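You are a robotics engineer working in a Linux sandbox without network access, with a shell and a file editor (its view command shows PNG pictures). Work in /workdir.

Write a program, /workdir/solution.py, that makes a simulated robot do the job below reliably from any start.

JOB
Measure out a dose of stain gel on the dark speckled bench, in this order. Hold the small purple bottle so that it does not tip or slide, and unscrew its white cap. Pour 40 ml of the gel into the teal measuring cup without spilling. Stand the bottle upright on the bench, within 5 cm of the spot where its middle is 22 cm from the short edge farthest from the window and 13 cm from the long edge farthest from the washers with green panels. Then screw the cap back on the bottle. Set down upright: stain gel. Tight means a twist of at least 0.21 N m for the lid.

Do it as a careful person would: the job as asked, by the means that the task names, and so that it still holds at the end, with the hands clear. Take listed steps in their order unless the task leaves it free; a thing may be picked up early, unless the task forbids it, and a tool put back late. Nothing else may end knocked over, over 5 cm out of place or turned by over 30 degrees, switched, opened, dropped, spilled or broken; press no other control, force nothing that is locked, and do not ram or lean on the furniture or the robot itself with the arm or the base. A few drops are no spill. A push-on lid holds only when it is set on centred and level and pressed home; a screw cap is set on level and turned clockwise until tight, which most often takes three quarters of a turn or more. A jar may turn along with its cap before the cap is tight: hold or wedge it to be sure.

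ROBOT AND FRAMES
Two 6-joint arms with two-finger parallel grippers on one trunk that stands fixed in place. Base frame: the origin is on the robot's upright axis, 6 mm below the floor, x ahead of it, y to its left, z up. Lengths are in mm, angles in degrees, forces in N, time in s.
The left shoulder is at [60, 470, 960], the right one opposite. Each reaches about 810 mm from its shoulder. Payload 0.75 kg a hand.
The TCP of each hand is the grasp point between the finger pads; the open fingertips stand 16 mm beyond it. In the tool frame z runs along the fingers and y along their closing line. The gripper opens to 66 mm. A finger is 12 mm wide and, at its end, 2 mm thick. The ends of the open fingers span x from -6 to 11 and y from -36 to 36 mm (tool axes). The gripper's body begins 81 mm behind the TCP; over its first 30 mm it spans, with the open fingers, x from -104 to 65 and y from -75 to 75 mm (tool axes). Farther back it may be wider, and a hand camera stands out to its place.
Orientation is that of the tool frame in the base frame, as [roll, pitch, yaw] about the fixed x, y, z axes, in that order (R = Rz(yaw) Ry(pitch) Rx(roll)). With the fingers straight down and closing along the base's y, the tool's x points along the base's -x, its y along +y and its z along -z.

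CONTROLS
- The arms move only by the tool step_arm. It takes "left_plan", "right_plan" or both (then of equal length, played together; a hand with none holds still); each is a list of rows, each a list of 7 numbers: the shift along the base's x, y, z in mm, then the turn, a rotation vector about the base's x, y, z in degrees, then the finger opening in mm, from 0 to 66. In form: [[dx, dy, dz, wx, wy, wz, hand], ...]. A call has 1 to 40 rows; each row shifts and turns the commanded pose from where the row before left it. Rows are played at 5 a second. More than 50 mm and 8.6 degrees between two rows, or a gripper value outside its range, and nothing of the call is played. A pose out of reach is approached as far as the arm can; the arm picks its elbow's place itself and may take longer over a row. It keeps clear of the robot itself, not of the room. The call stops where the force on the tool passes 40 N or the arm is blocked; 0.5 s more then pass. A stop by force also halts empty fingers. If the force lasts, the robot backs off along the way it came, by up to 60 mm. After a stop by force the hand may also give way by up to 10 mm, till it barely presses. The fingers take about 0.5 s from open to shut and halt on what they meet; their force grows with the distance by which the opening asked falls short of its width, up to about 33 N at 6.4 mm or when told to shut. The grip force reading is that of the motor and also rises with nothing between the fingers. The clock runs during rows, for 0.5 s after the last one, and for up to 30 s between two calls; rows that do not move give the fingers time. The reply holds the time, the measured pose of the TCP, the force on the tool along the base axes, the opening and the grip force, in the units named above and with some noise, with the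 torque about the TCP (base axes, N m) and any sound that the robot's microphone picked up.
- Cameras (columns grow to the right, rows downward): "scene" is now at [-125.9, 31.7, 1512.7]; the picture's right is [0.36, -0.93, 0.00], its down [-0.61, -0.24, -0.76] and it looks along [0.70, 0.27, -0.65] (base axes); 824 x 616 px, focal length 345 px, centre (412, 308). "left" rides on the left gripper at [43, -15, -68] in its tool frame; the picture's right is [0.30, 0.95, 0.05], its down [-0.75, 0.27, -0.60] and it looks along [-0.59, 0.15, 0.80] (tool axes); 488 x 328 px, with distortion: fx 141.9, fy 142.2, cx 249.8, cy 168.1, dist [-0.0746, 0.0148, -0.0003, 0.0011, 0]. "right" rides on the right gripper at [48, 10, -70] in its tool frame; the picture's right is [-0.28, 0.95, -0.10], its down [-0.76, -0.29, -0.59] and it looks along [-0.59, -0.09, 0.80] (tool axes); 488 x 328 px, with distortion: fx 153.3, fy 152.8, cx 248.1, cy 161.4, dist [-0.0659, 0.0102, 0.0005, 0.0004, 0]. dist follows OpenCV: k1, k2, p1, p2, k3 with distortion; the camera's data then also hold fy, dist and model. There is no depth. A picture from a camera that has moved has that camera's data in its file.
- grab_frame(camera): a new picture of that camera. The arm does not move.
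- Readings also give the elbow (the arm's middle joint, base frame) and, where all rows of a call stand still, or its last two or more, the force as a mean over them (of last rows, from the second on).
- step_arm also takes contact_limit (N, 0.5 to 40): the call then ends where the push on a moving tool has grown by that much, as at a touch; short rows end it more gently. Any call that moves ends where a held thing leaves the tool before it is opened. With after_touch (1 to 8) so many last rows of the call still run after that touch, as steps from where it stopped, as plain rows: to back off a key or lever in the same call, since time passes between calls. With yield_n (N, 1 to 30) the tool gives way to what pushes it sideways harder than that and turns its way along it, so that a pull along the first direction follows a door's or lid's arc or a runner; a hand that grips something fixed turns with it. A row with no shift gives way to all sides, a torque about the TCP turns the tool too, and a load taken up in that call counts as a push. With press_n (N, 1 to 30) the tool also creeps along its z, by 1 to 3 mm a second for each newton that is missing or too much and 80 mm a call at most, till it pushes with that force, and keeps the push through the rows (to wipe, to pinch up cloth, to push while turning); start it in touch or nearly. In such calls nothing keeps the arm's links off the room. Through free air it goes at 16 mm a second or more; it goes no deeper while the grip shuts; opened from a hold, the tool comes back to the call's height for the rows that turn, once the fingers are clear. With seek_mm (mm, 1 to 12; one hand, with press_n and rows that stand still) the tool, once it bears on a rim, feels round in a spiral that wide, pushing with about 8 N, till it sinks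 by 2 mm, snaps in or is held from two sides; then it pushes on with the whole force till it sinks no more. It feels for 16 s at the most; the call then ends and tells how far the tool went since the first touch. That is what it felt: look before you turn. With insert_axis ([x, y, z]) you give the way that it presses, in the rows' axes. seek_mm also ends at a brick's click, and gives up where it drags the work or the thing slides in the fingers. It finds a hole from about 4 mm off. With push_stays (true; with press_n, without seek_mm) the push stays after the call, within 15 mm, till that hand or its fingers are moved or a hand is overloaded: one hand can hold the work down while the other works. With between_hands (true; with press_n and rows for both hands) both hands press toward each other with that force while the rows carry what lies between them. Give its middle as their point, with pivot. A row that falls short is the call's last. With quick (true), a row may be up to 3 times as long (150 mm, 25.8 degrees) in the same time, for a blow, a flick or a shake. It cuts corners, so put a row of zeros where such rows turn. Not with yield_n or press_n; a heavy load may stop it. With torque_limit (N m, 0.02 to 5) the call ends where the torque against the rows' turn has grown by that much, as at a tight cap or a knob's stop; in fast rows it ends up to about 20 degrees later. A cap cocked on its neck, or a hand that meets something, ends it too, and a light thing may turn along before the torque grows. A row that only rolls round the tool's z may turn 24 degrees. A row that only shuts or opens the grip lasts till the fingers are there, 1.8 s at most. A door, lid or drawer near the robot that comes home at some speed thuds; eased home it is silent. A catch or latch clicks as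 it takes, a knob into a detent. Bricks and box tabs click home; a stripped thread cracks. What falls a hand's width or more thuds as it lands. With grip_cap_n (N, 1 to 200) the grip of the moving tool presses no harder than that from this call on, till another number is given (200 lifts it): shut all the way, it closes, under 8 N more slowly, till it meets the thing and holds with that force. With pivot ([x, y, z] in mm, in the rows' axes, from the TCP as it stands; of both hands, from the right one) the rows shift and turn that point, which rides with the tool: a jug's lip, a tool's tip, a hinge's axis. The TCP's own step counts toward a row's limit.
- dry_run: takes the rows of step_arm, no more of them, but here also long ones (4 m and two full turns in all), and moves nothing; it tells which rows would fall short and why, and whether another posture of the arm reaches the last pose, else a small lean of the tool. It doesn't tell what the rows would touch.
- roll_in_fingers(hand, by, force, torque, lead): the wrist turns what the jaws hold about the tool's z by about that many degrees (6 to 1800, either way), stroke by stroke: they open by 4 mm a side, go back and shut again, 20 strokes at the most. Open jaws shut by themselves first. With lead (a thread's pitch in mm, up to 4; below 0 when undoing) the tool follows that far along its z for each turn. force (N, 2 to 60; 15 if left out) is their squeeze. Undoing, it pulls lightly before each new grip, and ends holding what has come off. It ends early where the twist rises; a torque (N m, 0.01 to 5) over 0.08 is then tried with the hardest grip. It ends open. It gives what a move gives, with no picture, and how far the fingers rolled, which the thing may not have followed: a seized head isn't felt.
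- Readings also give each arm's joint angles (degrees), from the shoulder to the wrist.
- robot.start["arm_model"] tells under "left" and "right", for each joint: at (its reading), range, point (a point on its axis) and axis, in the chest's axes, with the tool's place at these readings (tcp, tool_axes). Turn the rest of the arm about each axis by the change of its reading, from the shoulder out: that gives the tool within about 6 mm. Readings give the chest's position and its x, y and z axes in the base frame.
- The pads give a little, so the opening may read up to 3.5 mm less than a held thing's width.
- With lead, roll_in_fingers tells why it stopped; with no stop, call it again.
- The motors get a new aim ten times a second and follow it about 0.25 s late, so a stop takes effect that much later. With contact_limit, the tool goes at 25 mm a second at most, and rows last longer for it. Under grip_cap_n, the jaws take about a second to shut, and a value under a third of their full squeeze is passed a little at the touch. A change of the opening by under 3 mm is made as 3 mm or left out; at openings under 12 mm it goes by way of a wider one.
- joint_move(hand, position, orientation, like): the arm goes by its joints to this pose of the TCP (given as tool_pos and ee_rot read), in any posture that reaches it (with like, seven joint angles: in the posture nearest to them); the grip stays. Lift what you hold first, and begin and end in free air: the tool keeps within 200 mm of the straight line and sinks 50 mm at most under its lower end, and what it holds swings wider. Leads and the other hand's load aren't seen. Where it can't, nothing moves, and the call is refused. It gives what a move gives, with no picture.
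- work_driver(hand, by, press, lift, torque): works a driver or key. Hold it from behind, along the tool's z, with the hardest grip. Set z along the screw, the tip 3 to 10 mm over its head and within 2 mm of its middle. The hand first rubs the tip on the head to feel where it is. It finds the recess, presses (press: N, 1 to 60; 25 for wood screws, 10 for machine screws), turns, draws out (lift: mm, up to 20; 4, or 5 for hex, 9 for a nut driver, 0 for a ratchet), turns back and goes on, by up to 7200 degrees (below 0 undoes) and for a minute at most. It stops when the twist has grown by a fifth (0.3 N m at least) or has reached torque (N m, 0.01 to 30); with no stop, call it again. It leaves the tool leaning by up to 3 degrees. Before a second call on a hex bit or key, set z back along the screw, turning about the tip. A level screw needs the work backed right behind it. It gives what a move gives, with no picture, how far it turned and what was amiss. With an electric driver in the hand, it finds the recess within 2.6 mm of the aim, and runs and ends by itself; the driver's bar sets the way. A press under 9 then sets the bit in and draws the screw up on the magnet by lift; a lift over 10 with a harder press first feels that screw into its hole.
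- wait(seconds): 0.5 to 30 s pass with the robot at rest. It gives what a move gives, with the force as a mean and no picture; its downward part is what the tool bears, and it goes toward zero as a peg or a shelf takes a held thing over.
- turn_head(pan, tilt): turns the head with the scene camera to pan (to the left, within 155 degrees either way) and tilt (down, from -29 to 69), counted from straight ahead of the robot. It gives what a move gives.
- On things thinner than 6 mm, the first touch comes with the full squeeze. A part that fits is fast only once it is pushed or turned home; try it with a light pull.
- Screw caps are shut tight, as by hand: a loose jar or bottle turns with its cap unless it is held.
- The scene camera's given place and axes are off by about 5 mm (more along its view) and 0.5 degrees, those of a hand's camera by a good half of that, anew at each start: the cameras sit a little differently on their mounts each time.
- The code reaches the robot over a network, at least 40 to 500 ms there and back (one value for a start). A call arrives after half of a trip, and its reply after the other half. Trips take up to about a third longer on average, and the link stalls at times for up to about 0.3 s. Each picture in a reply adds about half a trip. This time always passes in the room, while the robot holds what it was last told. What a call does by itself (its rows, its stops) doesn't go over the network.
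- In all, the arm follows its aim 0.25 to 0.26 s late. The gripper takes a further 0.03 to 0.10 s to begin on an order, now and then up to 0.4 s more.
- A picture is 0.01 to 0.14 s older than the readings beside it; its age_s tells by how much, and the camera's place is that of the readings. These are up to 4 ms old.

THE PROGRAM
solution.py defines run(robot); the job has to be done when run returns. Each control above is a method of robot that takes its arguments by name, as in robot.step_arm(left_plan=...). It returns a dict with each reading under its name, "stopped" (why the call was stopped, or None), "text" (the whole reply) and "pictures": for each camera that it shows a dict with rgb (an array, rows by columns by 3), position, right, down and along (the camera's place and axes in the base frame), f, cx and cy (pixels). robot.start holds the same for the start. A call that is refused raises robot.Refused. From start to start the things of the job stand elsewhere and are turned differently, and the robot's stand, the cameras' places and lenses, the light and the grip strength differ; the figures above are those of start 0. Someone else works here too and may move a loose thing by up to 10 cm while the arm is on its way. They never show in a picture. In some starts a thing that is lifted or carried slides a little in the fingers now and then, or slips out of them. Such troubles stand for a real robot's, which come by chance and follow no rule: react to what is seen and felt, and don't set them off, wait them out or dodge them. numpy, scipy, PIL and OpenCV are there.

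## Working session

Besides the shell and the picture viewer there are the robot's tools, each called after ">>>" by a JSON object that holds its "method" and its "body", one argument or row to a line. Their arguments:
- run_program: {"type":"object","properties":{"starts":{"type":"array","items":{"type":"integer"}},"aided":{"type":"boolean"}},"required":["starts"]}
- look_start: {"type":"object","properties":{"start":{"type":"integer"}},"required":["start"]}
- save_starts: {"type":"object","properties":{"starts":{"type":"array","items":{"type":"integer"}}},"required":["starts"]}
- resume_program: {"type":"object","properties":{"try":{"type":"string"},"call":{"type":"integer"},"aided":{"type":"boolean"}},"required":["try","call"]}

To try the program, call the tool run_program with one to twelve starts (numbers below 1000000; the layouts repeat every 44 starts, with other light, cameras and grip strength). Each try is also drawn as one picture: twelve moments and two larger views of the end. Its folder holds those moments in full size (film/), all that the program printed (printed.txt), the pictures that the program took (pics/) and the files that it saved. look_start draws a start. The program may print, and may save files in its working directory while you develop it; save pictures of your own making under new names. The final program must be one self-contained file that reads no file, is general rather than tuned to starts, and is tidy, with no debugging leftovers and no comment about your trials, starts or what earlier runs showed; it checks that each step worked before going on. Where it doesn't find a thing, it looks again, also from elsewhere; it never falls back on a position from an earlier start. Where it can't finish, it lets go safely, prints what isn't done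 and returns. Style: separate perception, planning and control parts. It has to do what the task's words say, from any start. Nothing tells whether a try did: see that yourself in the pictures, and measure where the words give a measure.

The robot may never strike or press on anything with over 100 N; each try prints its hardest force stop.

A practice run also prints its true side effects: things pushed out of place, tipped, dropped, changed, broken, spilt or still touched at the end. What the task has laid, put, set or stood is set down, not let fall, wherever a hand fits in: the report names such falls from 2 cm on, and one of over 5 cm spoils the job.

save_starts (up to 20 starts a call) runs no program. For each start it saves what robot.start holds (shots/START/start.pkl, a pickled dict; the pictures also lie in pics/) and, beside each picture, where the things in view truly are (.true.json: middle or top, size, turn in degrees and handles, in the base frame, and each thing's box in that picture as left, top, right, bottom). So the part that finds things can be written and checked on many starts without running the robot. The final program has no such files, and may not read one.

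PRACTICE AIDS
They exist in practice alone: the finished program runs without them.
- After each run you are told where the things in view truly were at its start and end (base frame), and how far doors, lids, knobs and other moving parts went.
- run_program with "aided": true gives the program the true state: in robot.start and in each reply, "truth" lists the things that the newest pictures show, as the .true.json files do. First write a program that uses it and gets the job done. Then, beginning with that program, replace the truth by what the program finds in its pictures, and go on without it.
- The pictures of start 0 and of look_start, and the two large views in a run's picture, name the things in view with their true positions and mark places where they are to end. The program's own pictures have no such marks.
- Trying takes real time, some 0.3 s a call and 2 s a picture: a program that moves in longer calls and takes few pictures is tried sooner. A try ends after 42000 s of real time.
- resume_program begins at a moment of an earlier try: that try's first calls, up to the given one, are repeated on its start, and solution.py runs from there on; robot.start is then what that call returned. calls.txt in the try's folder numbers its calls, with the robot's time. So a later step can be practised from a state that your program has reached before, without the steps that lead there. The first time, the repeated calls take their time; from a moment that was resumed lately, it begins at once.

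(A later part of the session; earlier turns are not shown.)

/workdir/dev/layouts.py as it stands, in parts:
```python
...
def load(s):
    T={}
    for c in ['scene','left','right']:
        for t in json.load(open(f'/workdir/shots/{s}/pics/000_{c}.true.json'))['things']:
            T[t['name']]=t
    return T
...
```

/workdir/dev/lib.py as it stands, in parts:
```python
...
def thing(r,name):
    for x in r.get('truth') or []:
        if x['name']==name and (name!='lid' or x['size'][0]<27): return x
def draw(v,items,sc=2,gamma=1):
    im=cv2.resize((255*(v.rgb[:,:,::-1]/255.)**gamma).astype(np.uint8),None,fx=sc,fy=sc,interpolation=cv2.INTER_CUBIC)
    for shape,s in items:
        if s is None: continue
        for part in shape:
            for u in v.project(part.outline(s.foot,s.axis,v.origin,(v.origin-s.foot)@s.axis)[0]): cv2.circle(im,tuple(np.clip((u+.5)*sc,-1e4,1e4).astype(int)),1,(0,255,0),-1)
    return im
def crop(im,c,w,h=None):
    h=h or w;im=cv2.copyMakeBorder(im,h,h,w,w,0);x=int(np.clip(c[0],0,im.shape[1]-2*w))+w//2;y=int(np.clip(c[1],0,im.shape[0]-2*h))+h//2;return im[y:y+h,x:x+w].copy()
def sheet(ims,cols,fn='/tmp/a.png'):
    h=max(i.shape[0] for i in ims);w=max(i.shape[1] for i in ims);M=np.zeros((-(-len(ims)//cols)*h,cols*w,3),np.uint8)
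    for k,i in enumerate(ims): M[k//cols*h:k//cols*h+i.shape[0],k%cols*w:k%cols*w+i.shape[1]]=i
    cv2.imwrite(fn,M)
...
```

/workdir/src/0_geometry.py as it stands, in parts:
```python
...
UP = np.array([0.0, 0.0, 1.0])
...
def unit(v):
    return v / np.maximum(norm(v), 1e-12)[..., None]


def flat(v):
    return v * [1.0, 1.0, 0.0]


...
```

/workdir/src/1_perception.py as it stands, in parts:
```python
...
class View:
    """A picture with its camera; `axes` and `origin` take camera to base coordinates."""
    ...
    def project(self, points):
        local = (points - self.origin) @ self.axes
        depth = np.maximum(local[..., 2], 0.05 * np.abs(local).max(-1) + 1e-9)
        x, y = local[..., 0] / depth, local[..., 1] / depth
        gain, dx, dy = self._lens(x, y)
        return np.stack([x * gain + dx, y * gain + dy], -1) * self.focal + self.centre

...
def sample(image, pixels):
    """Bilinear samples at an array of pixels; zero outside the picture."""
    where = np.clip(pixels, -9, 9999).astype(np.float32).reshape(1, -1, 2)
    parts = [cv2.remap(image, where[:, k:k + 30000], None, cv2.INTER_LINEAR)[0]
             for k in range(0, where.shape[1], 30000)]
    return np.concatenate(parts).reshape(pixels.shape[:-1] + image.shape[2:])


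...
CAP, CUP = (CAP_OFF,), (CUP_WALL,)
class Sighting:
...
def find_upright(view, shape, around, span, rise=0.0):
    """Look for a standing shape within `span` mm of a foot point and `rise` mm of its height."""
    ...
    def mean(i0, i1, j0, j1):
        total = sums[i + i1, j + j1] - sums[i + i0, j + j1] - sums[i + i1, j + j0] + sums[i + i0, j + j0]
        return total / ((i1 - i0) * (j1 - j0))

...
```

```bash
cd /workdir && cat dev/e5.py dev/st9.py dev/e7.py dev/lib.py dev/vw.py dev/sh.sh dev/layouts.py; sh dev/sh.sh 012 | cut -c1-260 | head -90
```

```text
def prepare(rig):
    S = rig.survey
    v0 = rig.look('scene')
    b = find_upright(v0, SHUT_BOTTLE, np.array([500, 0, 880.]), 900)
    for a in rig.arms.values():
        a.swing(np.array([0, -25, 125, 0, 12, 0.])); a.jump(np.array([0, -25, 130, 0, -20, 0.]))
    rig.call('turn_head', pan=float(bearing(b.foot - v0.origin)), tilt=38)
    v = rig.look('scene'); S['heading'] = window_heading(v); S.note_lines(v, .5); S.solve(); S.correct(v)
    b = find_upright(v, SHUT_BOTTLE, np.array([500, 0, 880.]), 900); c = find_upright(v, CUP, np.array([500, 0, 880.]), 900)
    S.note_thing(v, 'bottle', b); S.note_thing(v, 'cup', c); S.solve()
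    dbg('scene', b.foot, c.foot, S['bottle'], S['cup'], S.height)
    for a in rig.arms.values():
        V = [a.look()]; P = np.r_[S['bottle'], S.height]; y0 = bearing(P - SHOULDER[a.hand])
        for k, (dy, pitch, roll, back, z) in enumerate([(0, 5, 0, 140, 220), (20, 15, -70, 90, 180), (25, 22, 0, 90, 150), (0, 10, 0, 110, 170), (-25, 22, 0, 90, 150), (-20, 15, 70, 90, 180)]):
            R = side_grip(y0 + dy, pitch, roll); p = P + z * UP - back * unit(flat(R[:, 2]))
            a.swing(inverse(a.hand, p, R)); V.append(a.look())
        for doubt in (5, 1):
            for v in V: S.note_lines(v, doubt)
            S.solve()
        for v in V[1:]:
            for nm, shape in (('bottle', SHUT_BOTTLE), ('cup', CUP)):
                f = find_upright(S.correct(v), shape, np.r_[S[nm], S.height], 42, 20)
                dbg(nm, f and (f.foot, round(f.score, 2)))
                if f and f.score > .4: S.note_thing(v, nm, f)
        S.solve(); dbg(a.hand, S[a.hand], S['bottle'], S['cup'], S.height)
        R = side_grip(y0, 5); a.swing(inverse(a.hand, P + 200 * UP - 140 * unit(flat(R[:, 2])), R))


def run(robot):
    rig = Rig(robot); S = rig.survey
    prepare(rig)
    A, B = rig.arms['right'], rig.arms['left']
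    P = np.r_[S['bottle'], S.height]
    R = side_grip(bearing(P - SHOULDER[A.hand]) + 25, 10); f = unit(flat(R[:, 2]))
    A.go(P + 130 * UP - 90 * f, R, within=15); A.go(P + 68 * UP - 50 * f, R, within=5)
    s = find_upright(A.look(), SHUT_BOTTLE, P, 20, 6); P = s.foot; dbg('pre', P, s.score)
    A.go(P + 67 * UP, R, stride=10); s = fit_outline(A.look(), SHUT_BOTTLE, P, slack=3); dbg('at', s.foot, s.score)
    A.grip(0); s = fit_outline(A.look(), SHUT_BOTTLE, P, slack=3); dbg('held', s.foot, s.score, (s.foot + 67 * UP - A.pose[0]) @ A.pose[1])
    y0 = bearing(P - SHOULDER[B.hand]); R = side_grip(y0 - 35, 5); f = unit(flat(R[:, 2]))
    B.go(P + 160 * UP - 90 * f, R, within=15); B.go(P + 121 * UP - 45 * f, R, within=5)
    s = find_upright(B.look(), SHUT_BOTTLE, P, 20, 6); dbg('pre', s.foot, s.score); c = s.foot + 121 * UP
    B.opening = 50
    dbg('STATE', rig.n, repr(S.state.tolist()), c.tolist())
    for k in range(9):
        B.go(c, R, stride=10); s = fit_outline(B.look(), SHUT_BOTTLE, c - 121 * UP, slack=3, lean=1, pivot=121); dbg('at', s.foot + 121 * s.axis, s.axis * 57, s.score)
        B.grip(0)
        B.follow([(c, side_grip(y0 + a, 5)) for a in np.arange(-30, 26, 5)])
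        s = fit_outline(B.look(), SHUT_BOTTLE, c - 121 * UP, slack=3, lean=1, pivot=121); dbg('turned', s.foot + 121 * s.axis, s.axis * 57, s.score, (s.foot + 121 * s.axis - B.pose[0]) @ B.pose[1], A.pose[0])
        A.look()
        B.grip(50); B.take_stock()
        B.follow([(c, side_grip(y0 + a, 5)) for a in np.arange(20, -36, -5)])
    rig.look('scene')


ST=[1.7327050828364086, 0.5098305039079123, -0.2975969016345839, 0.02262378696823366, 0.07008572580571612, 0.041154964509031194, 0.8674695773140509, -0.44465052356398593, 0.6033840154589022, -2.17424682139964, 0.4222007309300774, 5.407899841041238, -1.0629026629418563, 1.4471756827816893, -0.9184891288331077, 0.06146320036467541, 0.024320964894742413, 0.04353028276883082, 0.12988879201019407, 0.007712088612501733, -0.01806892099429211, 0.3130311911837637, 0.8579551723499114, -1.5293491060046998, 0.5421157166276546, 3.2471525011090763, 2.2634064187219702, -0.32869730414502557, 0.2580420304000182, -0.25134936008937253, -3.567005862087408, 886.7170322465871, 492.9773224365195, -41.176622105032365, 628.9687991396821, -8.349509268849925]
def resume(robot):
    rig = Rig(robot); S = rig.survey
    S.declare('bottle', [0, 0], [100, 100]); S.declare('cup', [0, 0], [100, 100]); S.state = np.array(ST)
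    for a in rig.arms.values():
        a.command = a.motors - droop(a.motors); a.opening = 0 if rig.reading[a.hand + '_grasp_force'] > 10 else round(a.width)
    return rig, S, rig.arms['right'], rig.arms['left']
from scipy.optimize import brentq

def run(robot):
    rig, S, A, B = resume(robot); t0 = time.time()
    p, R = B.pose; y = bearing(R[:, 2]); R = side_grip(y, 5); c = np.array([493.8, -48., 1009.])
    B.go(c, R, stride=10, within=2.5); B.grip(0); B.take_stock()
    B.line(c + 45 * UP, R, stride=5)
    C = np.array([628.2, -8.9, S.height])
    B.go(c + 50 * UP - 150 * unit(flat(R[:, 2])), R, within=10)
    R2 = side_grip(-42, 5); B.swing(inverse('left', C + 170 * UP - 260 * unit(flat(R2[:, 2])), R2))
    A.grip(OPEN); A.grip(0)
    p, R = A.pose; lip = np.array([-60.7, -0.1, -8.]); axis = UP @ R; R0 = R
    A.take_stock(); A.line(p + 50 * UP, R, stride=8)
    yaw = bearing(C - SHOULDER['right']) - 10
    def axes(t, pitch=15):
        return side_grip(yaw, pitch, brentq(lambda r: angle_between(side_grip(yaw, pitch, r) @ axis, UP) - t, 0, 150))
    def pose(t):
        R = axes(t); side = -about_z(yaw)[:, 1]
        z = np.interp(t, [0, 45, 60, 75, 90, 120], [178, 145, 130, 112, 101, 99])
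        return C + z * UP - np.interp(t, [0, 45, 70], [90, 15, 3]) * side - R @ lip, R
    def peek(az, t, pitch, dist):
        R = axes(t, pitch); d = R @ unit(np.array([-.10, np.sin(np.radians(az)), np.cos(np.radians(az))])); dbg('elev', angle_between(d, UP) - 90)
        return C + 25 * UP - dist * d - R @ [48, 10, -70], R
    A.swing(inverse('right', *pose(10)), step=4)
    A.follow([pose(t) for t in np.arange(15, 76, 5)]); A.go(*pose(75), within=3); dbg('READY', rig.n, time.time() - t0)
    last = 80
    for top in (0, 88, 91, 94):
        if top:
            A.go(pose(72)[0] + 40 * UP, pose(72)[1], within=15); A.go(*pose(72), within=4); A.follow([pose(t) for t in np.linspace(74, last - 1, 8)])
            for t in range(max(last, 84), top + 1): A.line(*pose(t)); A.look(); dbg('tilt', t, angle_between(A.pose[1] @ axis, UP), time.time() - t0)
            rig.call('wait', seconds=1.5); A.look(); last = top
            A.follow([pose(t) for t in np.linspace(top - 2, 72, 6)])
        A.line(pose(72)[0] + 50 * UP, pose(72)[1])
        for args in ((-46, 72, 25, 175), (-50, 75, 35, 175))[:2 if top > 90 else 1]:
            A.go(*peek(*args), within=10); A.look(); dbg('peek', time.time() - t0)
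    A.go(pose(70)[0] + 50 * UP, pose(70)[1], within=15); A.follow([(pose(t)[0] + 50 * UP, pose(t)[1]) for t in np.arange(65, 9, -5)])
    G = np.array([514, -110, S.height]); h = bearing(G - SHOULDER['right']) + 25; R = about_z(h - bearing(R0[:, 2])) @ R0
    p = G + 128 * UP - R @ lip
    A.swing(inverse('right', p + 90 * UP, R), step=4); A.go(p + 15 * UP, R, within=3); A.look(); dbg('DOWN')
    for dz in (6, 3, 0, -3, -6): A.line(p + dz * UP, R, stride=3); dbg('dz', dz, A.pose[0] - p, rig.reading['right_ft_force'])
    A.grip(OPEN); s = fit_outline(A.look(), OPEN_BOTTLE, G); dbg('stood', s.foot, s.score); G = s.foot
    A.go(G + 67 * UP, R); A.grip(0)
    R = side_grip(bearing(G - SHOULDER['left']) + 10, 5); seat = G + 123 * UP
    B.swing(inverse('left', seat + 60 * UP - 60 * R[:, 2], R)); B.go(seat + 45 * UP, R, within=5); aim = seat + 27 * UP
    for k in range(3):
        B.go(aim, R, within=1); p, Rt = B.pose; I = np.zeros((3, 3)); b = 0
        for arm in (A, B):
            v = arm.look(); n = fit_outline(v, OPEN_BOTTLE, G, slack=3, lean=1, pivot=120); cp = fit_outline(v, CAP, p - 11 * UP, slack=4, lean=2, pivot=11)
            d = cp.foot - n.foot - 128 * n.axis; r = unit(p - v.origin); W = np.linalg.inv(4 * (n.spread + cp.spread) + 4 * np.outer(r, r)); I += W; b = b + W @ d
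            dbg('seen', arm.hand, d, round(n.score, 2), round(cp.score, 2), cp.axis * 57, 'cap in hand', (cp.foot + 11 * cp.axis - p) @ Rt)
        d = np.linalg.solve(I, b); dbg('offset', d); aim = p - d + 8 * UP
        if norm(flat(d)) < 0.8: break
    B.take_stock()
    for dz in (-4, -9, -13, -18, -24, -28): B.line(aim + dz * UP, R, stride=2); dbg('dz', dz, B.pose[0] - aim, rig.reading['left_ft_force']); (A if dz % 2 else B).look()
import glob,pickle,sys,time
for _f in sorted(glob.glob('/workdir/src/[0-9]*.py')): exec(compile(open(_f).read(),_f,'exec'))
np.set_printoptions(precision=1,suppress=True,linewidth=200)
def thing(r,name):
    for x in r.get('truth') or []:
        if x['name']==name and (name!='lid' or x['size'][0]<27): return x
def draw(v,items,sc=2,gamma=1):
    im=cv2.resize((255*(v.rgb[:,:,::-1]/255.)**gamma).astype(np.uint8),None,fx=sc,fy=sc,interpolation=cv2.INTER_CUBIC)
    for shape,s in items:
        if s is None: continue
        for part in shape:
            for u in v.project(part.outline(s.foot,s.axis,v.origin,(v.origin-s.foot)@s.axis)[0]): cv2.circle(im,tuple(np.clip((u+.5)*sc,-1e4,1e4).astype(int)),1,(0,255,0),-1)
    return im
def crop(im,c,w,h=None):
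    h=h or w;im=cv2.copyMakeBorder(im,h,h,w,w,0);x=int(np.clip(c[0],0,im.shape[1]-2*w))+w//2;y=int(np.clip(c[1],0,im.shape[0]-2*h))+h//2;return im[y:y+h,x:x+w].copy()
def sheet(ims,cols,fn='/tmp/a.png'):
    h=max(i.shape[0] for i in ims);w=max(i.shape[1] for i in ims);M=np.zeros((-(-len(ims)//cols)*h,cols*w,3),np.uint8)
    for k,i in enumerate(ims): M[k//cols*h:k//cols*h+i.shape[0],k%cols*w:k%cols*w+i.shape[1]]=i
    cv2.imwrite(fn,M)
def label(im,t): cv2.putText(im,str(t),(3,12),0,0.42,(0,255,255),1);return im
from lib import *
# usage: vw.py run cols scale n[:x0,y0,x1,y1] ...
L={l['n']:l for l in pickle.load(open(glob.glob(f'/workdir/runs/{sys.argv[1]}*/log.pkl')[0],'rb'))};ims=[];sc=float(sys.argv[3])
for a in sys.argv[4:] or list(map(str,L)):
    n,*c=a.split(':');l=L[int(n)];im=l['r']['pictures'][l['cam']]['rgb'][:,:,::-1]
    if c: x0,y0,x1,y1=map(int,c[0].split(','));im=im[y0:y1,x0:x1]
    if l['cam']!='scene': im=im[::-1,::-1]
    elif not c: im=im[144:472,168:656]
    ims.append(label(cv2.resize(np.ascontiguousarray(im),None,fx=sc,fy=sc,interpolation=cv2.INTER_CUBIC if sc>1 else cv2.INTER_AREA),f"{n} {l['cam']}"))
sheet(ims,int(sys.argv[2]))
#!/bin/sh
# compact view of dbg.txt
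sed -e 's/ er=.*M=\[[^]]*\]//' -e "s/, '')/)/g" -e 's/\.0,/,/g' -e 's/\.0\]/]/g' -e 's/  */ /g' -e "s/np.float64//g" -e 's/array//g' -e 's/\[ /[/g' /workdir/runs/$1*/dbg.txt
import pickle,json,numpy as np,os
def load(s):
    T={}
    for c in ['scene','left','right']:
        for t in json.load(open(f'/workdir/shots/{s}/pics/000_{c}.true.json'))['things']:
            T[t['name']]=t
    return T
def goal(be):
    a=np.radians(be['yaw']);u=np.array([np.cos(a),np.sin(a)]);v=np.array([-u[1],u[0]])
    c=np.array(be['top'][:2])-870*u-370*v
    return c,u,v,c+220*u+130*v
if __name__=='__main__':
  for s in range(44):
    T=load(s)
    b=T.get('stain gel bottle');c=T.get('measuring cup');l=T.get('lid');be=T.get('folding bench top')
    B=np.array(b['centre'][:2]) if b else np.zeros(2);C=np.array(c['centre'][:2]) if c else np.zeros(2)
    L=np.array([60,470]);R=np.array([60,-470]);n=lambda p:(int(np.linalg.norm(p-L)),int(np.linalg.norm(p-R)))
    o=f"{s} z{b and b['foot_top_z'][0]} B{B}{n(B)} C{C}{n(C)}"
    if be:
        k,u,v,g=goal(be);f=lambda p:np.round([(p-k)@u,(p-k)@v])
        o+=f" yaw{be['yaw']} G{g.round()}{n(g)} bench: B{f(B)} C{f(C)}"
        if 'pod tub' in T: o+=f" tub{f(np.array(T['pod tub']['centre'][:2]))}"
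    print(o)
 #2 step1 t=185.7 l p=[496.4 -47.7 1000.1] e=[2.6 0.3 -8.9] w=50.2 g=0.0 q=[-38. 44. 69. 79. -49. -70.] 
 #3 step1 t=186.6 l p=[495.4 -48.4 1000.7] e=[1.6 -0.4 -8.3] w=50.2 g=0.0 q=[-38. 44. 69. 79. -49. -70.] 
 #4 step1 t=187.5 l p=[493.8 -47.9 1005.7] e=[-0. 0.1 -3.3] w=50.2 g=0.0 q=[-38. 43. 69. 79. -49. -70.] 
 #5 step1 t=188.5 l p=[493.2 -47.5 1007.2] e=[-0.6 0.5 -1.8] w=50.2 g=0.2 q=[-38. 43. 69. 79. -49. -70.] 
 #6 step2 t=189.8 l p=[493. -47.1 1008.4] e=[-0.8 0.9 -0.6] w=23.0 g=33.2 q=[-38. 43. 69. 79. -50. -70.] 
 #7 step10 t=192.5 l p=[491.7 -48. 1048.8] e=[-2.1 0. -5.2] w=23.0 g=32.3 q=[-39. 40. 67. 84. -48. -78.] 
 #8 step8 t=194.8 l p=[480.2 98.1 1058.2] e=[-0.1 -3.3 -0.8] w=23.0 g=33.6 q=[-24. 23. 94. 82. -63. -66.] 
 #9 step10 t=197.6 l p=[435.9 166.1 1063.3] e=[0.9 1.1 6.5] w=23.0 g=33.3 q=[-38. -2. 130. 12. -36. -13.] 
 #10 step2 t=198.8 r p=[491.9 -42.1 953.9] e=[-1.7 1.4 0.1] w=65.9 g=0.2 q=[34. 32. 98. -57. -45. 42.] 
 #11 step2 t=200.9 r p=[492.1 -42. 954.3] e=[-1.5 1.5 0.5] w=41.3 g=33.5 q=[34. 32. 98. -56. -45. 41.] 
 #12 step7 t=203.0 r p=[490.8 -42.9 1006.3] e=[-1.4 -0.9 2. ] w=41.3 g=33.5 q=[34. 26. 97. -63. -41. 51.] 
 #13 step29 t=209.8 r p=[579.4 61.9 1007.6] e=[-1.9 2.3 10.2] w=41.3 g=32.8 q=[51. 49. 51. 101. -23. -87.] 
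 #14 step13 t=213.1 r p=[599.9 49.5 993.3] e=[-1.8 2.1 9.9] w=41.3 g=32.9 q=[49. 51. 49. 104. -22. -21.] 
 #15 step1 t=214.0 r p=[601.8 48.9 990.2] e=[0.1 1.4 6.7] w=41.3 g=32.5 q=[49. 51. 50. 100. -21. -17.] 
 #16 step1 t=215.0 r p=[601.9 48.6 984.8] e=[0.2 1.1 1.3] w=41.3 g=33.1 q=[49. 52. 50. 100. -20. -17.] 
READY 16 133.15977096557617
 #17 step3 t=216.3 r p=[603.8 44.3 1024.1] e=[2.4 -2. -9.8] w=41.3 g=32.3 q=[48. 49. 47. 115. -23. -37.] 
elev 63.295347168371876
 #18 step3 t=217.7 r p=[635.1 -9.4 1042.5] e=[3.8 -3.6 1.1] w=41.3 g=32.6 q=[42. 47. 42. 150. -30. -72.] 
 #19 look right ('sta', [640, -8, 1040], -3, 72) ('lid', [442, 164, 1067], -99, 2) ('mea', [635, -12, 923], -123, 0)
peek 241.55021715164185
 #20 step4 t=219.6 r p=[599.8 46.6 1037.4] e=[-1.6 0.3 13.4] w=41.3 g=32.9 q=[48. 48. 47. 119. -22. -40.] 
 #21 step3 t=221.0 r p=[597.7 47.3 981.8] e=[-3.6 0.9 -2.1] w=41.3 g=33.1 q=[48. 51. 53. 99. -19. -19.] 
 #22 step1 t=221.9 r p=[600.6 45.4 974.3] e=[-0.8 -0.9 -9.6] w=41.3 g=32.9 q=[48. 51. 52. 99. -20. -20.] 
 #23 step1 t=223.0 r p=[604.4 46.6 990.8] e=[3.1 0.3 6.8] w=41.3 g=33.1 q=[48. 51. 50. 100. -20. -20.] 
 #24 step1 t=224.0 r p=[602.8 46.2 982.8] e=[1.4 -0.1 -1.1] w=41.3 g=32.5 q=[48. 51. 51. 100. -20. -20.] 
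 #25 step8 t=226.4 r p=[601.6 47.8 980.1] e=[-0.6 -0.9 -4.6] w=41.3 g=33.4 q=[49. 52. 50. 102. -21. -15.] 
 #26 step2 t=227.5 r p=[602.7 49. 983. ] e=[-0.5 -0.9 -3.3] w=41.3 g=33.2 q=[49. 52. 49. 104. -21. -12.] 
 #27 look right ('sta', [608, 50, 981], 12, 84) ('lid', [441, 164, 1067], -99, 2) ('mea', [635, -12, 923], -123, 0)
tilt 84 84.01638020258406 450.1314308643341
 #28 step1 t=228.8 r p=[602.7 49. 982.9] e=[-0.8 -1.1 -3.8] w=41.3 g=32.4 q=[49. 52. 49. 104. -21. -11.] 
 #29 look right ('sta', [608, 50, 981], 13, 85) ('lid', [441, 164, 1067], -99, 2) ('mea', [635, -12, 923], -123, 0)
tilt 85 85.18766076884108 473.2475941181183
 #30 step1 t=230.0 r p=[602.6 49.1 982.7] e=[-1.1 -1.2 -4.3] w=41.3 g=33.0 q=[49. 52. 49. 105. -21. -10.] 
 #31 look right ('sta', [608, 50, 981], 14, 86) ('lid', [441, 164, 1067], -99, 2) ('mea', [635, -12, 923], -123, 0)
tilt 86 85.9639072391088 526.8067047595978
 #32 step1 t=231.2 r p=[603.3 49.9 984.3] e=[-0.6 -0.5 -3.1] w=41.3 g=33.3 q=[49. 52. 49. 105. -21. -9.] 
 #33 look right ('sta', [609, 51, 983], 15, 87) ('lid', [441, 164, 1067], -99, 2) ('mea', [635, -12, 923], -123, 0)
tilt 87 87.29101315890443 580.0209677219391
 #34 step1 t=232.5 r p=[603.9 50.4 985.2] e=[-0.3 -0.2 -2.5] w=41.3 g=33.0 q=[49. 53. 48. 106. -21. -10.] 
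 #35 look right ('sta', [610, 51, 984], 16, 88) ('lid', [441, 164, 1067], -99, 2) ('mea', [635, -12, 923], -123, 0)
tilt 88 88.25317979779012 642.3082673549652
 #37 look right ('sta', [610, 51, 984], 16, 88) ('lid', [441, 164, 1067], -99, 2) ('mea', [635, -12, 923], -123, 0)
 #38 step6 t=237.2 r p=[601.2 46.8 971.7] e=[-0.2 0.5 -12.3] w=41.3 g=32.5 q=[48. 52. 52. 98. -20. -18.] 
 #39 step3 t=238.5 r p=[603.1 43.7 1021.8] e=[1.7 -2.7 -12.1] w=41.3 g=33.0 q=[48. 49. 47. 115. -23. -37.] 
elev 63.295347168371876
 #40 step4 t=240.2 r p=[635.9 -7.2 1043. ] e=[4.6 -1.5 1.7] w=41.3 g=33.2 q=[42. 47. 41. 151. -30. -73.] 
 #41 look right ('sta', [640, -6, 1042], -2, 72) ('lid', [441, 164, 1067], -99, 2) ('mea', [635, -12, 923], -123, 0)
peek 873.5942797660828
 #42 step4 t=242.1 r p=[600.3 46.9 1037.3] e=[-1. 0.6 13.3] w=41.3 g=32.7 q=[49. 49. 46. 120. -23. -41.] 
 #43 step3 t=243.5 r p=[598. 44.7 981.7] e=[-3.4 -1.7 -2.3] w=41.3 g=32.9 q=[48. 50. 54. 98. -19. -19.] 
 #44 step1 t=244.5 r p=[599.5 45. 976.9] e=[-1.9 -1.4 -7. ] w=41.3 g=32.3 q=[48. 51. 53. 99. -19. -19.] 
 #45 step1 t=245.4 r p=[602.3 47.5 983.6] e=[0.9 1.2 -0.3] w=41.3 g=32.2 q=[48. 52. 51. 99. -20. -19.] 
 #46 step8 t=247.9 r p=[604.5 51.4 986.6] e=[0.6 1. -0.8] w=41.3 g=32.2 q=[49. 53. 48. 105. -21. -9.] 
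 #47 step1 t=249.0 r p=[604.5 51.5 987. ] e=[0.3 0.8 -0.8] w=41.3 g=32.5 q=[49. 53. 47. 106. -21. -9.] 
 #48 look right ('sta', [610, 52, 985], 16, 88) ('lid', [441, 164, 1067], -99, 2) ('mea', [635, -12, 923], -123, 0)
tilt 88 88.30964939873557 1167.8613986968994
 #49 step1 t=250.2 r p=[605.3 51.3 989. ] e=[0.9 0.6 1. ] w=41.3 g=32.2 q=[49. 53. 47. 105. -21. -7.] 
 #50 look right ('sta', [611, 53, 987], 17, 90) ('lid', [441, 164, 1067], -99, 2) ('mea', [635, -12, 923], -123, 0)
tilt 89 89.36726038129933 1213.082265138626
 #51 step1 t=251.5 r p=[605.4 52. 988. ] e=[0.7 1.2 -0.4] w=41.3 g=32.9 q=[49. 53. 47. 107. -21. -8.] 
 #52 look right ('sta', [611, 53, 986], 18, 90) ('lid', [441, 164, 1067], -99, 2) ('mea', [635, -12, 923], -123, 0)
tilt 90 90.10307343750289 1275.3824317455292
 #53 step1 t=252.7 r p=[606.2 51.6 988.8] e=[1.2 0.6 -0.6] w=41.3 g=32.6 q=[49. 53. 47. 106. -21. -7.] 
 #54 look right ('sta', [612, 53, 987], 19, 91) ('lid', [441, 164, 1067], -99, 2) ('mea', [635, -12, 923], -123, 0)
tilt 91 91.11752239554988 1323.392611503601
 #56 look right ('sta', [612, 53, 987], 19, 91) ('lid', [441, 164, 1067], -99, 2) ('mea', [635, -12, 923], -123, 0)
 #57 step6 t=257.5 r p=[601.5 50. 977.5] e=[0.1 3.7 -6.4] w=41.3 g=32.7 q=[49. 52. 50. 99. -20. -20.] 
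 #58 step3 t=258.8 r p=[602.9 47.6 1028.1] e=[1.5 1.3 -5.8] w=41.3 g=33.0 q=[49. 50. 46. 117. -23. -38.] 
elev 63.295347168371876
 #59 step4 t=260.3 r p=[637.8 -8.6 1050.3] e=[6.5 -2.8 9. ] w=41.3 g=32.5 q=[42. 48. 40. 151. -31. -73.] 
 #60 step1 t=261.2 r p=[632. -7.3 1045.2] e=[0.8 -1.5 3.9] w=41.3 g=32.5 q=[42. 46. 43. 154. -30. -75.] 
 #61 look right ('sta', [637, -7, 1042], -1, 72) ('lid', [441, 164, 1067], -99, 2) ('mea', [635, -12, 923], -123, 0)
peek 1429.9489059448242
elev 74.19365489795129
 #62 step3 t=262.7 r p=[644.7 -3.8 1048.4] e=[3.8 11.1 18.5] w=41.3 g=31.8 q=[42. 59. 15. 163. -47. -84.] ['right hand out of reach, approached as far as the arm can: row 2 (row 2: the arm is stretched; short by 4.0 mm and 2.0 degrees)']
 #63 step2 t=264.0 r p=[642.7 -13.7 1008.7] e=[1.8 1.2 -21.2] w=41.3 g=32.6 q=[40. 61. 15. 168. -53. -86.] 
 #64 step3 t=265.3 r p=[641.3 -16.8 1021.9] e=[0.4 -1.9 -8. ] w=41.3 g=32.3 q=[40. 59. 17. 167. -52. -85.] 
 #65 step2 t=266.4 r p=[638.4 -19.3 1055.9] e=[-2.5 -4.4 26. ] w=41.3 g=32.8 q=[40. 53. 22. 167. -49. -84.] 
 #66 step2 t=267.5 r p=[634.2 -19.3 1038.5] e=[-6.7 -4.4 8.5] w=41.3 g=32.2 q=[40. 51. 30. 167. -45. -84.] 
 #67 step2 t=268.7 r p=[617.8 -32. 1012.3] e=[-23.1 -17.1 -17.7] w=41.3 g=32.9 q=[40. 44. 48. 165. -37. -81.] 
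 #68 look right ('sta', [622, -31, 1009], -9, 75) ('lid', [441, 164, 1067], -99, 2) ('mea', [635, -12, 923], -123, 0)
peek 1446.017546415329
Traceback (most recent call last):
 File "solution.py", line 757, in run
 try: _run(robot)
 ~~~~^^^^^^^
 File "solution.py", line 701, in run
 A.go(pose(72)[0] + 40 * UP, pose(72)[1], within=15); A.go(*pose(72), within=4); A.follow([pose(t) for t in np.linspace(74, last - 1, 8)])
 ~~~~^^^^^^^^^^^^^^^^^^^^^^^^^^^^^^^^^^^^^^^^^^^^^^^
```

```bash
cd /workdir && python dev/vw.py 012 2 2 19 41 61 && python dev/layouts.py | head -50
```

```text
0 z886.0 B[497. -44.](674, 610) C[635. -12.](750, 735) yaw-4.0 G[548. -80.](735, 624) bench: B[167. 162.] C[302. 204.]
1 z875.0 B[453.  -7.](618, 607) C[675. -76.](822, 730) yaw-39.0 G[603. -36.](742, 694) bench: B[85. 59.] C[301. 145.]
2 z887.0 B[568. 116.](619, 775) C[626. -49.](767, 705) yaw-41.0 G[529.  19.](650, 677) bench: B[186. 229.] C[338. 142.]
3 z882.0 B[ 399. -110.](671, 494) C[618. -65.](773, 689) yaw3.0 G[535. -50.](704, 634) bench: B[81. 77.] C[302. 110.]
4 z889.0 B[388. 132.](470, 685) C[694. 114.](727, 861) yaw1.0 G[497. 109.](567, 725) bench: B[111. 155.] C[417. 132.] tub[305. 403.]
5 z879.0 B[ 487. -112.](721, 557) C[ 605. -133.](812, 640) yaw-7.0 G[533. -97.](738, 602) bench: B[177. 110.] C[296. 103.]
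6 z871.0 B[459.  78.](559, 677) C[666.  71.](725, 812) yaw-1.0 G[484.  80.](575, 694) bench: B[195. 127.] C[402. 124.] tub[315. 307.]
7 z879.0 B[360. 116.](464, 658) C[675.  74.](731, 821) yaw0.0 G[513.  84.](595, 715) bench: B[ 67. 162.] C[382. 120.] tub[332. 329.]
8 z882.0 B[331. 131.](434, 659) C[640. -42.](773, 720) yaw-2.0 G[481.  56.](590, 673) bench: B[ 67. 200.] C[382.  38.] tub[277. 299.]
9 z883.0 B[495. -21.](655, 625) C[626. -67.](780, 694) yaw-42.0 G[556.  71.](637, 733) bench: B[236.  21.] C[364.  74.]
10 z882.0 B[557. 148.](592, 793) C[690.  96.](732, 846) yaw-2.0 G[493.  41.](609, 669) bench: B[280. 239.] C[415. 192.] tub[304. 372.]
11 z879.0 B[ 456. -539.](1083, 401) C[ 425. -678.](1204, 420)
12 z876.0 B[476.  77.](572, 687) C[671. 118.](705, 847) yaw4.0 G[518.  12.](647, 665) bench: B[182. 198.] C[380. 225.] tub[329. 349.]
13 z871.0 B[ 523. -114.](745, 584) C[ 510. -202.](808, 523) yaw-1.0 G[559. -86.](746, 629) bench: B[185. 101.] C[173.  13.]
14 z879.0 B[415.  77.](529, 652) C[ 686. -102.](847, 726) yaw-45.0 G[575.  56.](660, 735) bench: B[92. 32.] C[410.  97.]
15 z879.0 B[416. -34.](617, 562) C[ 704. -182.](916, 705) yaw1.0 G[593. -62.](753, 671) bench: B[ 43. 161.] C[329.   8.]
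16 z878.0 B[574.  41.](669, 724) C[667.  78.](722, 817) yaw6.0 G[571. -11.](701, 686) bench: B[229. 181.] C[325. 208.]
17 z884.0 B[508. -61.](694, 606) C[651.  36.](733, 778) yaw4.0 G[599.  -8.](720, 710) bench: B[125.  83.] C[275. 170.]
18 z871.0 B[553.   6.](677, 685) C[654.  53.](725, 791) yaw2.0 G[538.  -9.](676, 664) bench: B[236. 144.] C[338. 187.]
19 z887.0 B[425.  42.](562, 628) C[603. -21.](732, 704) yaw2.0 G[546. -46.](708, 645) bench: B[102. 222.] C[278. 153.]
20 z873.0 B[347. -55.](598, 504) C[ 520. -134.](759, 569) yaw4.0 G[537. -14.](679, 660) bench: B[ 27. 102.] C[194.  11.]
21 z889.0 B[ 491. -178.](778, 520) C[604. -70.](766, 675) yaw1.0 G[554. -92.](748, 622) bench: B[155.  45.] C[270. 151.]
22 z884.0 B[564. -50.](724, 656) C[671.  82.](723, 823) yaw7.0 G[545. -30.](696, 654) bench: B[236. 108.] C[359. 226.]
23 z881.0 B[ 463. -158.](746, 509) C[ 596. -488.](1097, 536) yaw-42.0 G[ 493. -278.](864, 473) bench: B[117. 199.] C[437.  43.]
24 z890.0 B[481. -59.](676, 588) C[610.  97.](664, 789) yaw3.0 G[523.  11.](652, 668) bench: B[174.  62.] C[311. 211.]
25 z871.0 B[406.  66.](531, 637) C[581. -13.](710, 693) yaw-4.0 G[516.  -0.](654, 654) bench: B[106. 188.] C[286. 122.] tub[298. 334.]
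26 z870.0 B[412.  75.](529, 648) C[ 641. -136.](839, 670) yaw-4.0 G[516. -32.](678, 632) bench: B[109. 230.] C[352.  35.]
27 z874.0 B[502. 112.](568, 730) C[ 685. -150.](880, 702) yaw-39.0 G[549. -20.](692, 664) bench: B[100. 203.] C[407. 115.]
28 z877.0 B[446.  -4.](611, 605) C[ 657. -136.](850, 684) yaw-6.0 G[ 553. -125.](772, 602) bench: B[100. 239.] C[324. 130.]
29 z885.0 B[ 556. -204.](836, 562) C[ 748. -216.](971, 733) yaw-5.0 G[561. -80.](743, 634) bench: B[226.   7.] C[419.  11.]
30 z876.0 B[ 447. -158.](737, 497) C[ 732. -192.](943, 727) yaw-4.0 G[ 570. -120.](779, 618) bench: B[100.  84.] C[387.  70.]
31 z883.0 B[418. -59.](638, 545) C[622. -46.](762, 704) yaw5.0 G[515.  24.](637, 672) bench: B[116.  56.] C[320.  51.]
32 z888.0 B[440.  77.](546, 666) C[579.  47.](669, 732) yaw-1.0 G[476.  12.](618, 636) bench: B[183. 194.] C[322. 166.] tub[318. 333.]
33 z886.0 B[ 535. -135.](769, 581) C[ 520. -234.](840, 517) yaw-3.0 G[ 495. -125.](736, 555) bench: B[260. 122.] C[250.  22.]
34 z870.0 B[568. 114.](620, 774) C[620.   8.](725, 736) yaw-1.0 G[496.  85.](581, 706) bench: B[292. 160.] C[345.  55.] tub[307. 363.]
35 z877.0 B[467. -25.](640, 603) C[642. 133.](672, 838) yaw6.0 G[533. 110.](593, 748) bench: B[141.   2.] C[331. 141.]
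36 z873.0 B[455.  82.](553, 678) C[624.  44.](706, 763) yaw3.0 G[584.   5.](700, 707) bench: B[ 95. 213.] C[262. 167.]
37 z874.0 B[504.  47.](613, 681) C[ 720. -165.](915, 727) yaw-47.0 G[618.  41.](704, 756) bench: B[138.  51.] C[440.  64.]
38 z886.0 B[404.  36.](553, 611) C[589.  31.](687, 728) yaw-7.0 G[486.   9.](627, 640) bench: B[136. 147.] C[320. 164.] tub[297. 318.]
39 z878.0 B[ 490. -487.](1049, 430) C[ 403. -690.](1209, 407)
40 z873.0 B[449.  22.](593, 627) C[622. 133.](655, 824) yaw4.0 G[500.  83.](586, 707) bench: B[165.  72.] C[345. 171.] tub[295. 406.]
41 z878.0 B[ 437. -447.](991, 377) C[ 336. -649.](1152, 328) yaw-93.0 G[ 429. -445.](987, 370) bench: B[221. 138.] C[428.  47.]
42 z879.0 B[ 496. -226.](821, 499) C[618. -79.](782, 681) yaw-5.0 G[ 574. -157.](810, 601) bench: B[149.  55.] C[257. 212.]
43 z876.0 B[426.  12.](586, 605) C[663.  60.](729, 802) yaw6.0 G[595.  21.](697, 726) bench: B[ 51. 138.] C[292. 161.]
```

View /tmp/a.png

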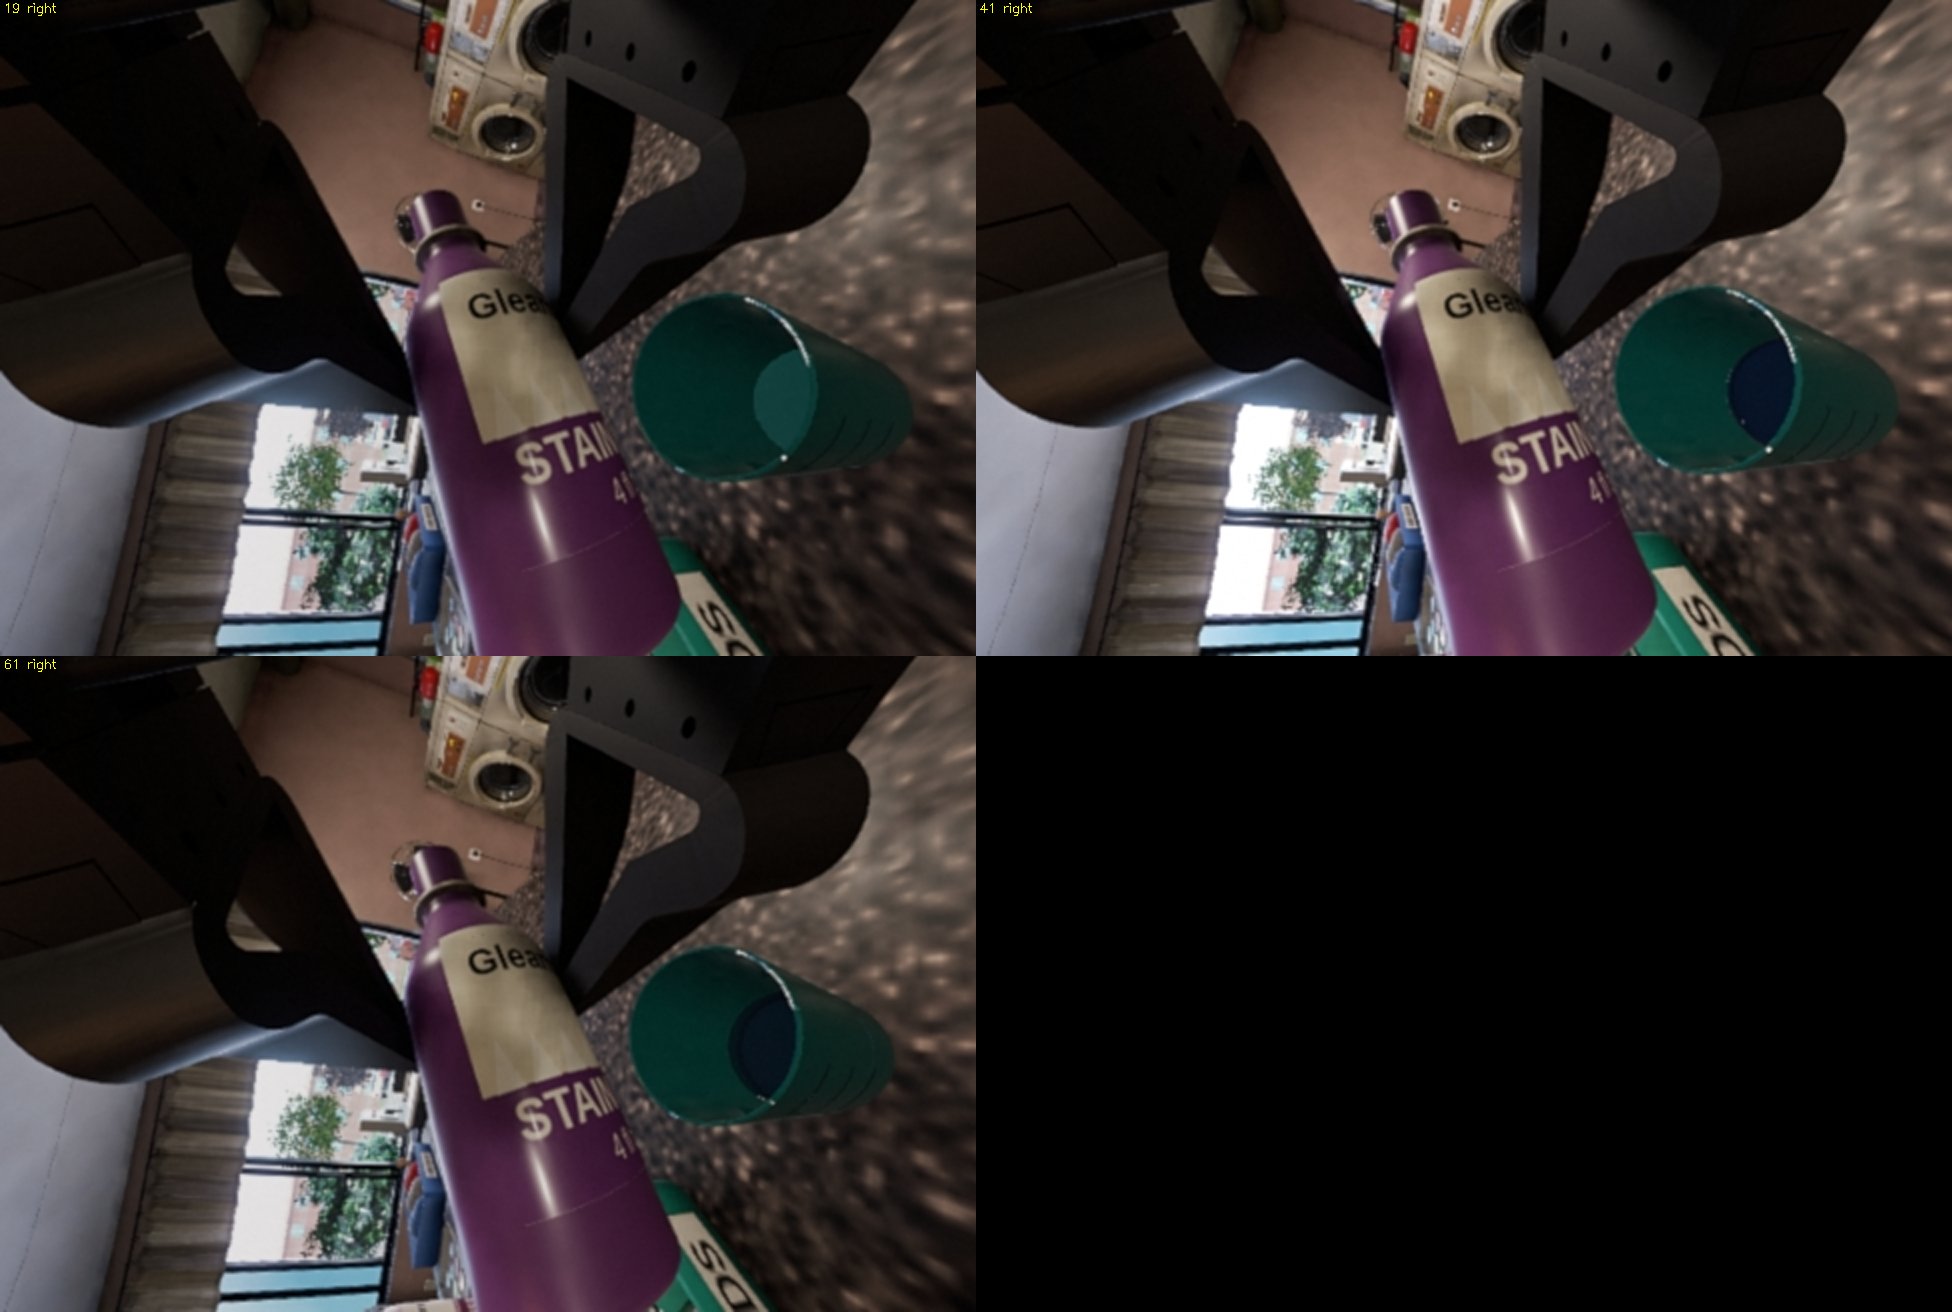

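```bash
cd /workdir/dev && cat > a11.py <<'E'
from lib import *
L={l['n']:l for l in pickle.load(open(glob.glob('/workdir/runs/012*/log.pkl')[0],'rb'))}
ims=[]
for n in (19,41,61,68):
    l=L[n];v=View(l['cam'],l['r']['pictures'][l['cam']],l['rd']);v.origin,v.axes=l['origin'],l['axes']
    s=find_upright(v,CUP,np.array([628.2,-8.9,886.7]),20,6);print(n,s.foot,s.score,np.sqrt(np.diag(s.spread)),s.axis*57, thing(l['r'],'measuring cup'))
    c=v.project(s.foot+45*UP);sc=7
    im=draw(v,[(CUP,s)],sc,0.6);ims.append(crop(im,c*sc,1050,750))
    # unwrap far wall
    near=unit(flat(v.origin-s.foot));side=np.cross(UP,near)
    z=np.arange(-6,76,0.25);a=np.radians(np.arange(-30,31,2))
    r=26.3-1.5+5*z/75
    P=s.foot+z[:,None,None]*s.axis+r[:,None,None]*(-np.outer(np.cos(a),near)+np.outer(np.sin(a),side))
    col=sample(v.rgb.astype(np.float32),v.project(P)).mean(1)
    print([(float(zz),*c.round().astype(int).tolist()) for zz,c in zip(z[::4],col[::4])][:32])
sheet(ims,2)
E
python a11.py
```

```text
19 [629.4  -8.7 889.4] 0.3479993877628981 [0.2 0.1 0.4] [-0.6  0.4 57. ] {'name': 'measuring cup', 'centre': [635.0, -12.0, 923.0], 'size': [66.0, 64.0, 75.0], 'yaw': -123.0, 'tilt': 0, 'foot_top_z': [886.0, 961.0]}
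[(-6.0, 17, 63, 60), (-5.0, 17, 63, 60), (-4.0, 17, 63, 60), (-3.0, 18, 63, 60), (-2.0, 18, 63, 60), (-1.0, 18, 63, 60), (0.0, 19, 63, 60), (1.0, 19, 62, 58), (2.0, 15, 56, 52), (3.0, 8, 46, 42), (4.0, 3, 39, 35), (5.0, 2, 36, 32), (6.0, 2, 36, 32), (7.0, 3, 36, 32), (8.0, 3, 36, 32), (9.0, 3, 36, 32), (10.0, 3, 36, 32), (11.0, 3, 36, 32), (12.0, 3, 37, 32), (13.0, 3, 37, 32), (14.0, 3, 37, 32), (15.0, 3, 37, 32), (16.0, 3, 36, 32), (17.0, 3, 36, 33), (18.0, 3, 36, 33), (19.0, 2, 37, 33), (20.0, 2, 37, 33), (21.0, 3, 37, 33), (22.0, 3, 38, 33), (23.0, 2, 38, 33), (24.0, 2, 38, 33), (25.0, 3, 38, 33)]
41 [629.3  -8.9 889.4] 0.35650839969649595 [0.2 0.1 0.3] [-0.6  0.4 57. ] {'name': 'measuring cup', 'centre': [635.0, -12.0, 923.0], 'size': [66.0, 64.0, 75.0], 'yaw': -123.0, 'tilt': 0, 'foot_top_z': [886.0, 961.0]}
[(-6.0, 7, 20, 38), (-5.0, 7, 19, 38), (-4.0, 7, 19, 38), (-3.0, 7, 19, 38), (-2.0, 7, 19, 37), (-1.0, 7, 19, 37), (0.0, 7, 19, 37), (1.0, 7, 18, 37), (2.0, 7, 18, 35), (3.0, 6, 16, 33), (4.0, 4, 15, 30), (5.0, 3, 15, 28), (6.0, 3, 18, 29), (7.0, 6, 25, 33), (8.0, 11, 35, 40), (9.0, 14, 44, 47), (10.0, 12, 47, 47), (11.0, 7, 47, 44), (12.0, 5, 47, 43), (13.0, 4, 47, 42), (14.0, 4, 48, 42), (15.0, 4, 48, 42), (16.0, 4, 48, 42), (17.0, 4, 48, 42), (18.0, 4, 48, 43), (19.0, 4, 48, 43), (20.0, 4, 48, 43), (21.0, 4, 49, 43), (22.0, 4, 49, 43), (23.0, 4, 49, 43), (24.0, 4, 49, 43), (25.0, 4, 49, 43)]
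61 [629.6  -8.7 889.7] 0.3511551234455702 [0.3 0.1 0.4] [-0.7  0.2 57. ] {'name': 'measuring cup', 'centre': [635.0, -12.0, 923.0], 'size': [66.0, 64.0, 75.0], 'yaw': -123.0, 'tilt': 0, 'foot_top_z': [886.0, 961.0]}
[(-6.0, 7, 19, 28), (-5.0, 7, 19, 29), (-4.0, 7, 19, 29), (-3.0, 7, 19, 29), (-2.0, 7, 19, 28), (-1.0, 7, 19, 28), (0.0, 7, 19, 28), (1.0, 7, 19, 28), (2.0, 7, 19, 28), (3.0, 7, 18, 28), (4.0, 7, 17, 27), (5.0, 6, 16, 25), (6.0, 5, 14, 23), (7.0, 4, 14, 21), (8.0, 4, 14, 21), (9.0, 5, 15, 22), (10.0, 5, 17, 23), (11.0, 5, 19, 24), (12.0, 5, 20, 24), (13.0, 3, 21, 24), (14.0, 2, 23, 25), (15.0, 3, 27, 28), (16.0, 6, 35, 34), (17.0, 6, 39, 37), (18.0, 5, 41, 37), (19.0, 3, 41, 36), (20.0, 3, 41, 36), (21.0, 3, 41, 36), (22.0, 3, 42, 37), (23.0, 3, 42, 37), (24.0, 3, 42, 37), (25.0, 3, 42, 37)]Traceback (most recent call last):
  File "/workdir/dev/a11.py", line 6, in <module>
    s=find_upright(v,CUP,np.array([628.2,-8.9,886.7]),20,6);print(n,s.foot,s.score,np.sqrt(np.diag(s.spread)),s.axis*57, thing(l['r'],'measuring cup'))
                                                                    ^^^^^^
AttributeError: 'NoneType' object has no attribute 'foot'
```

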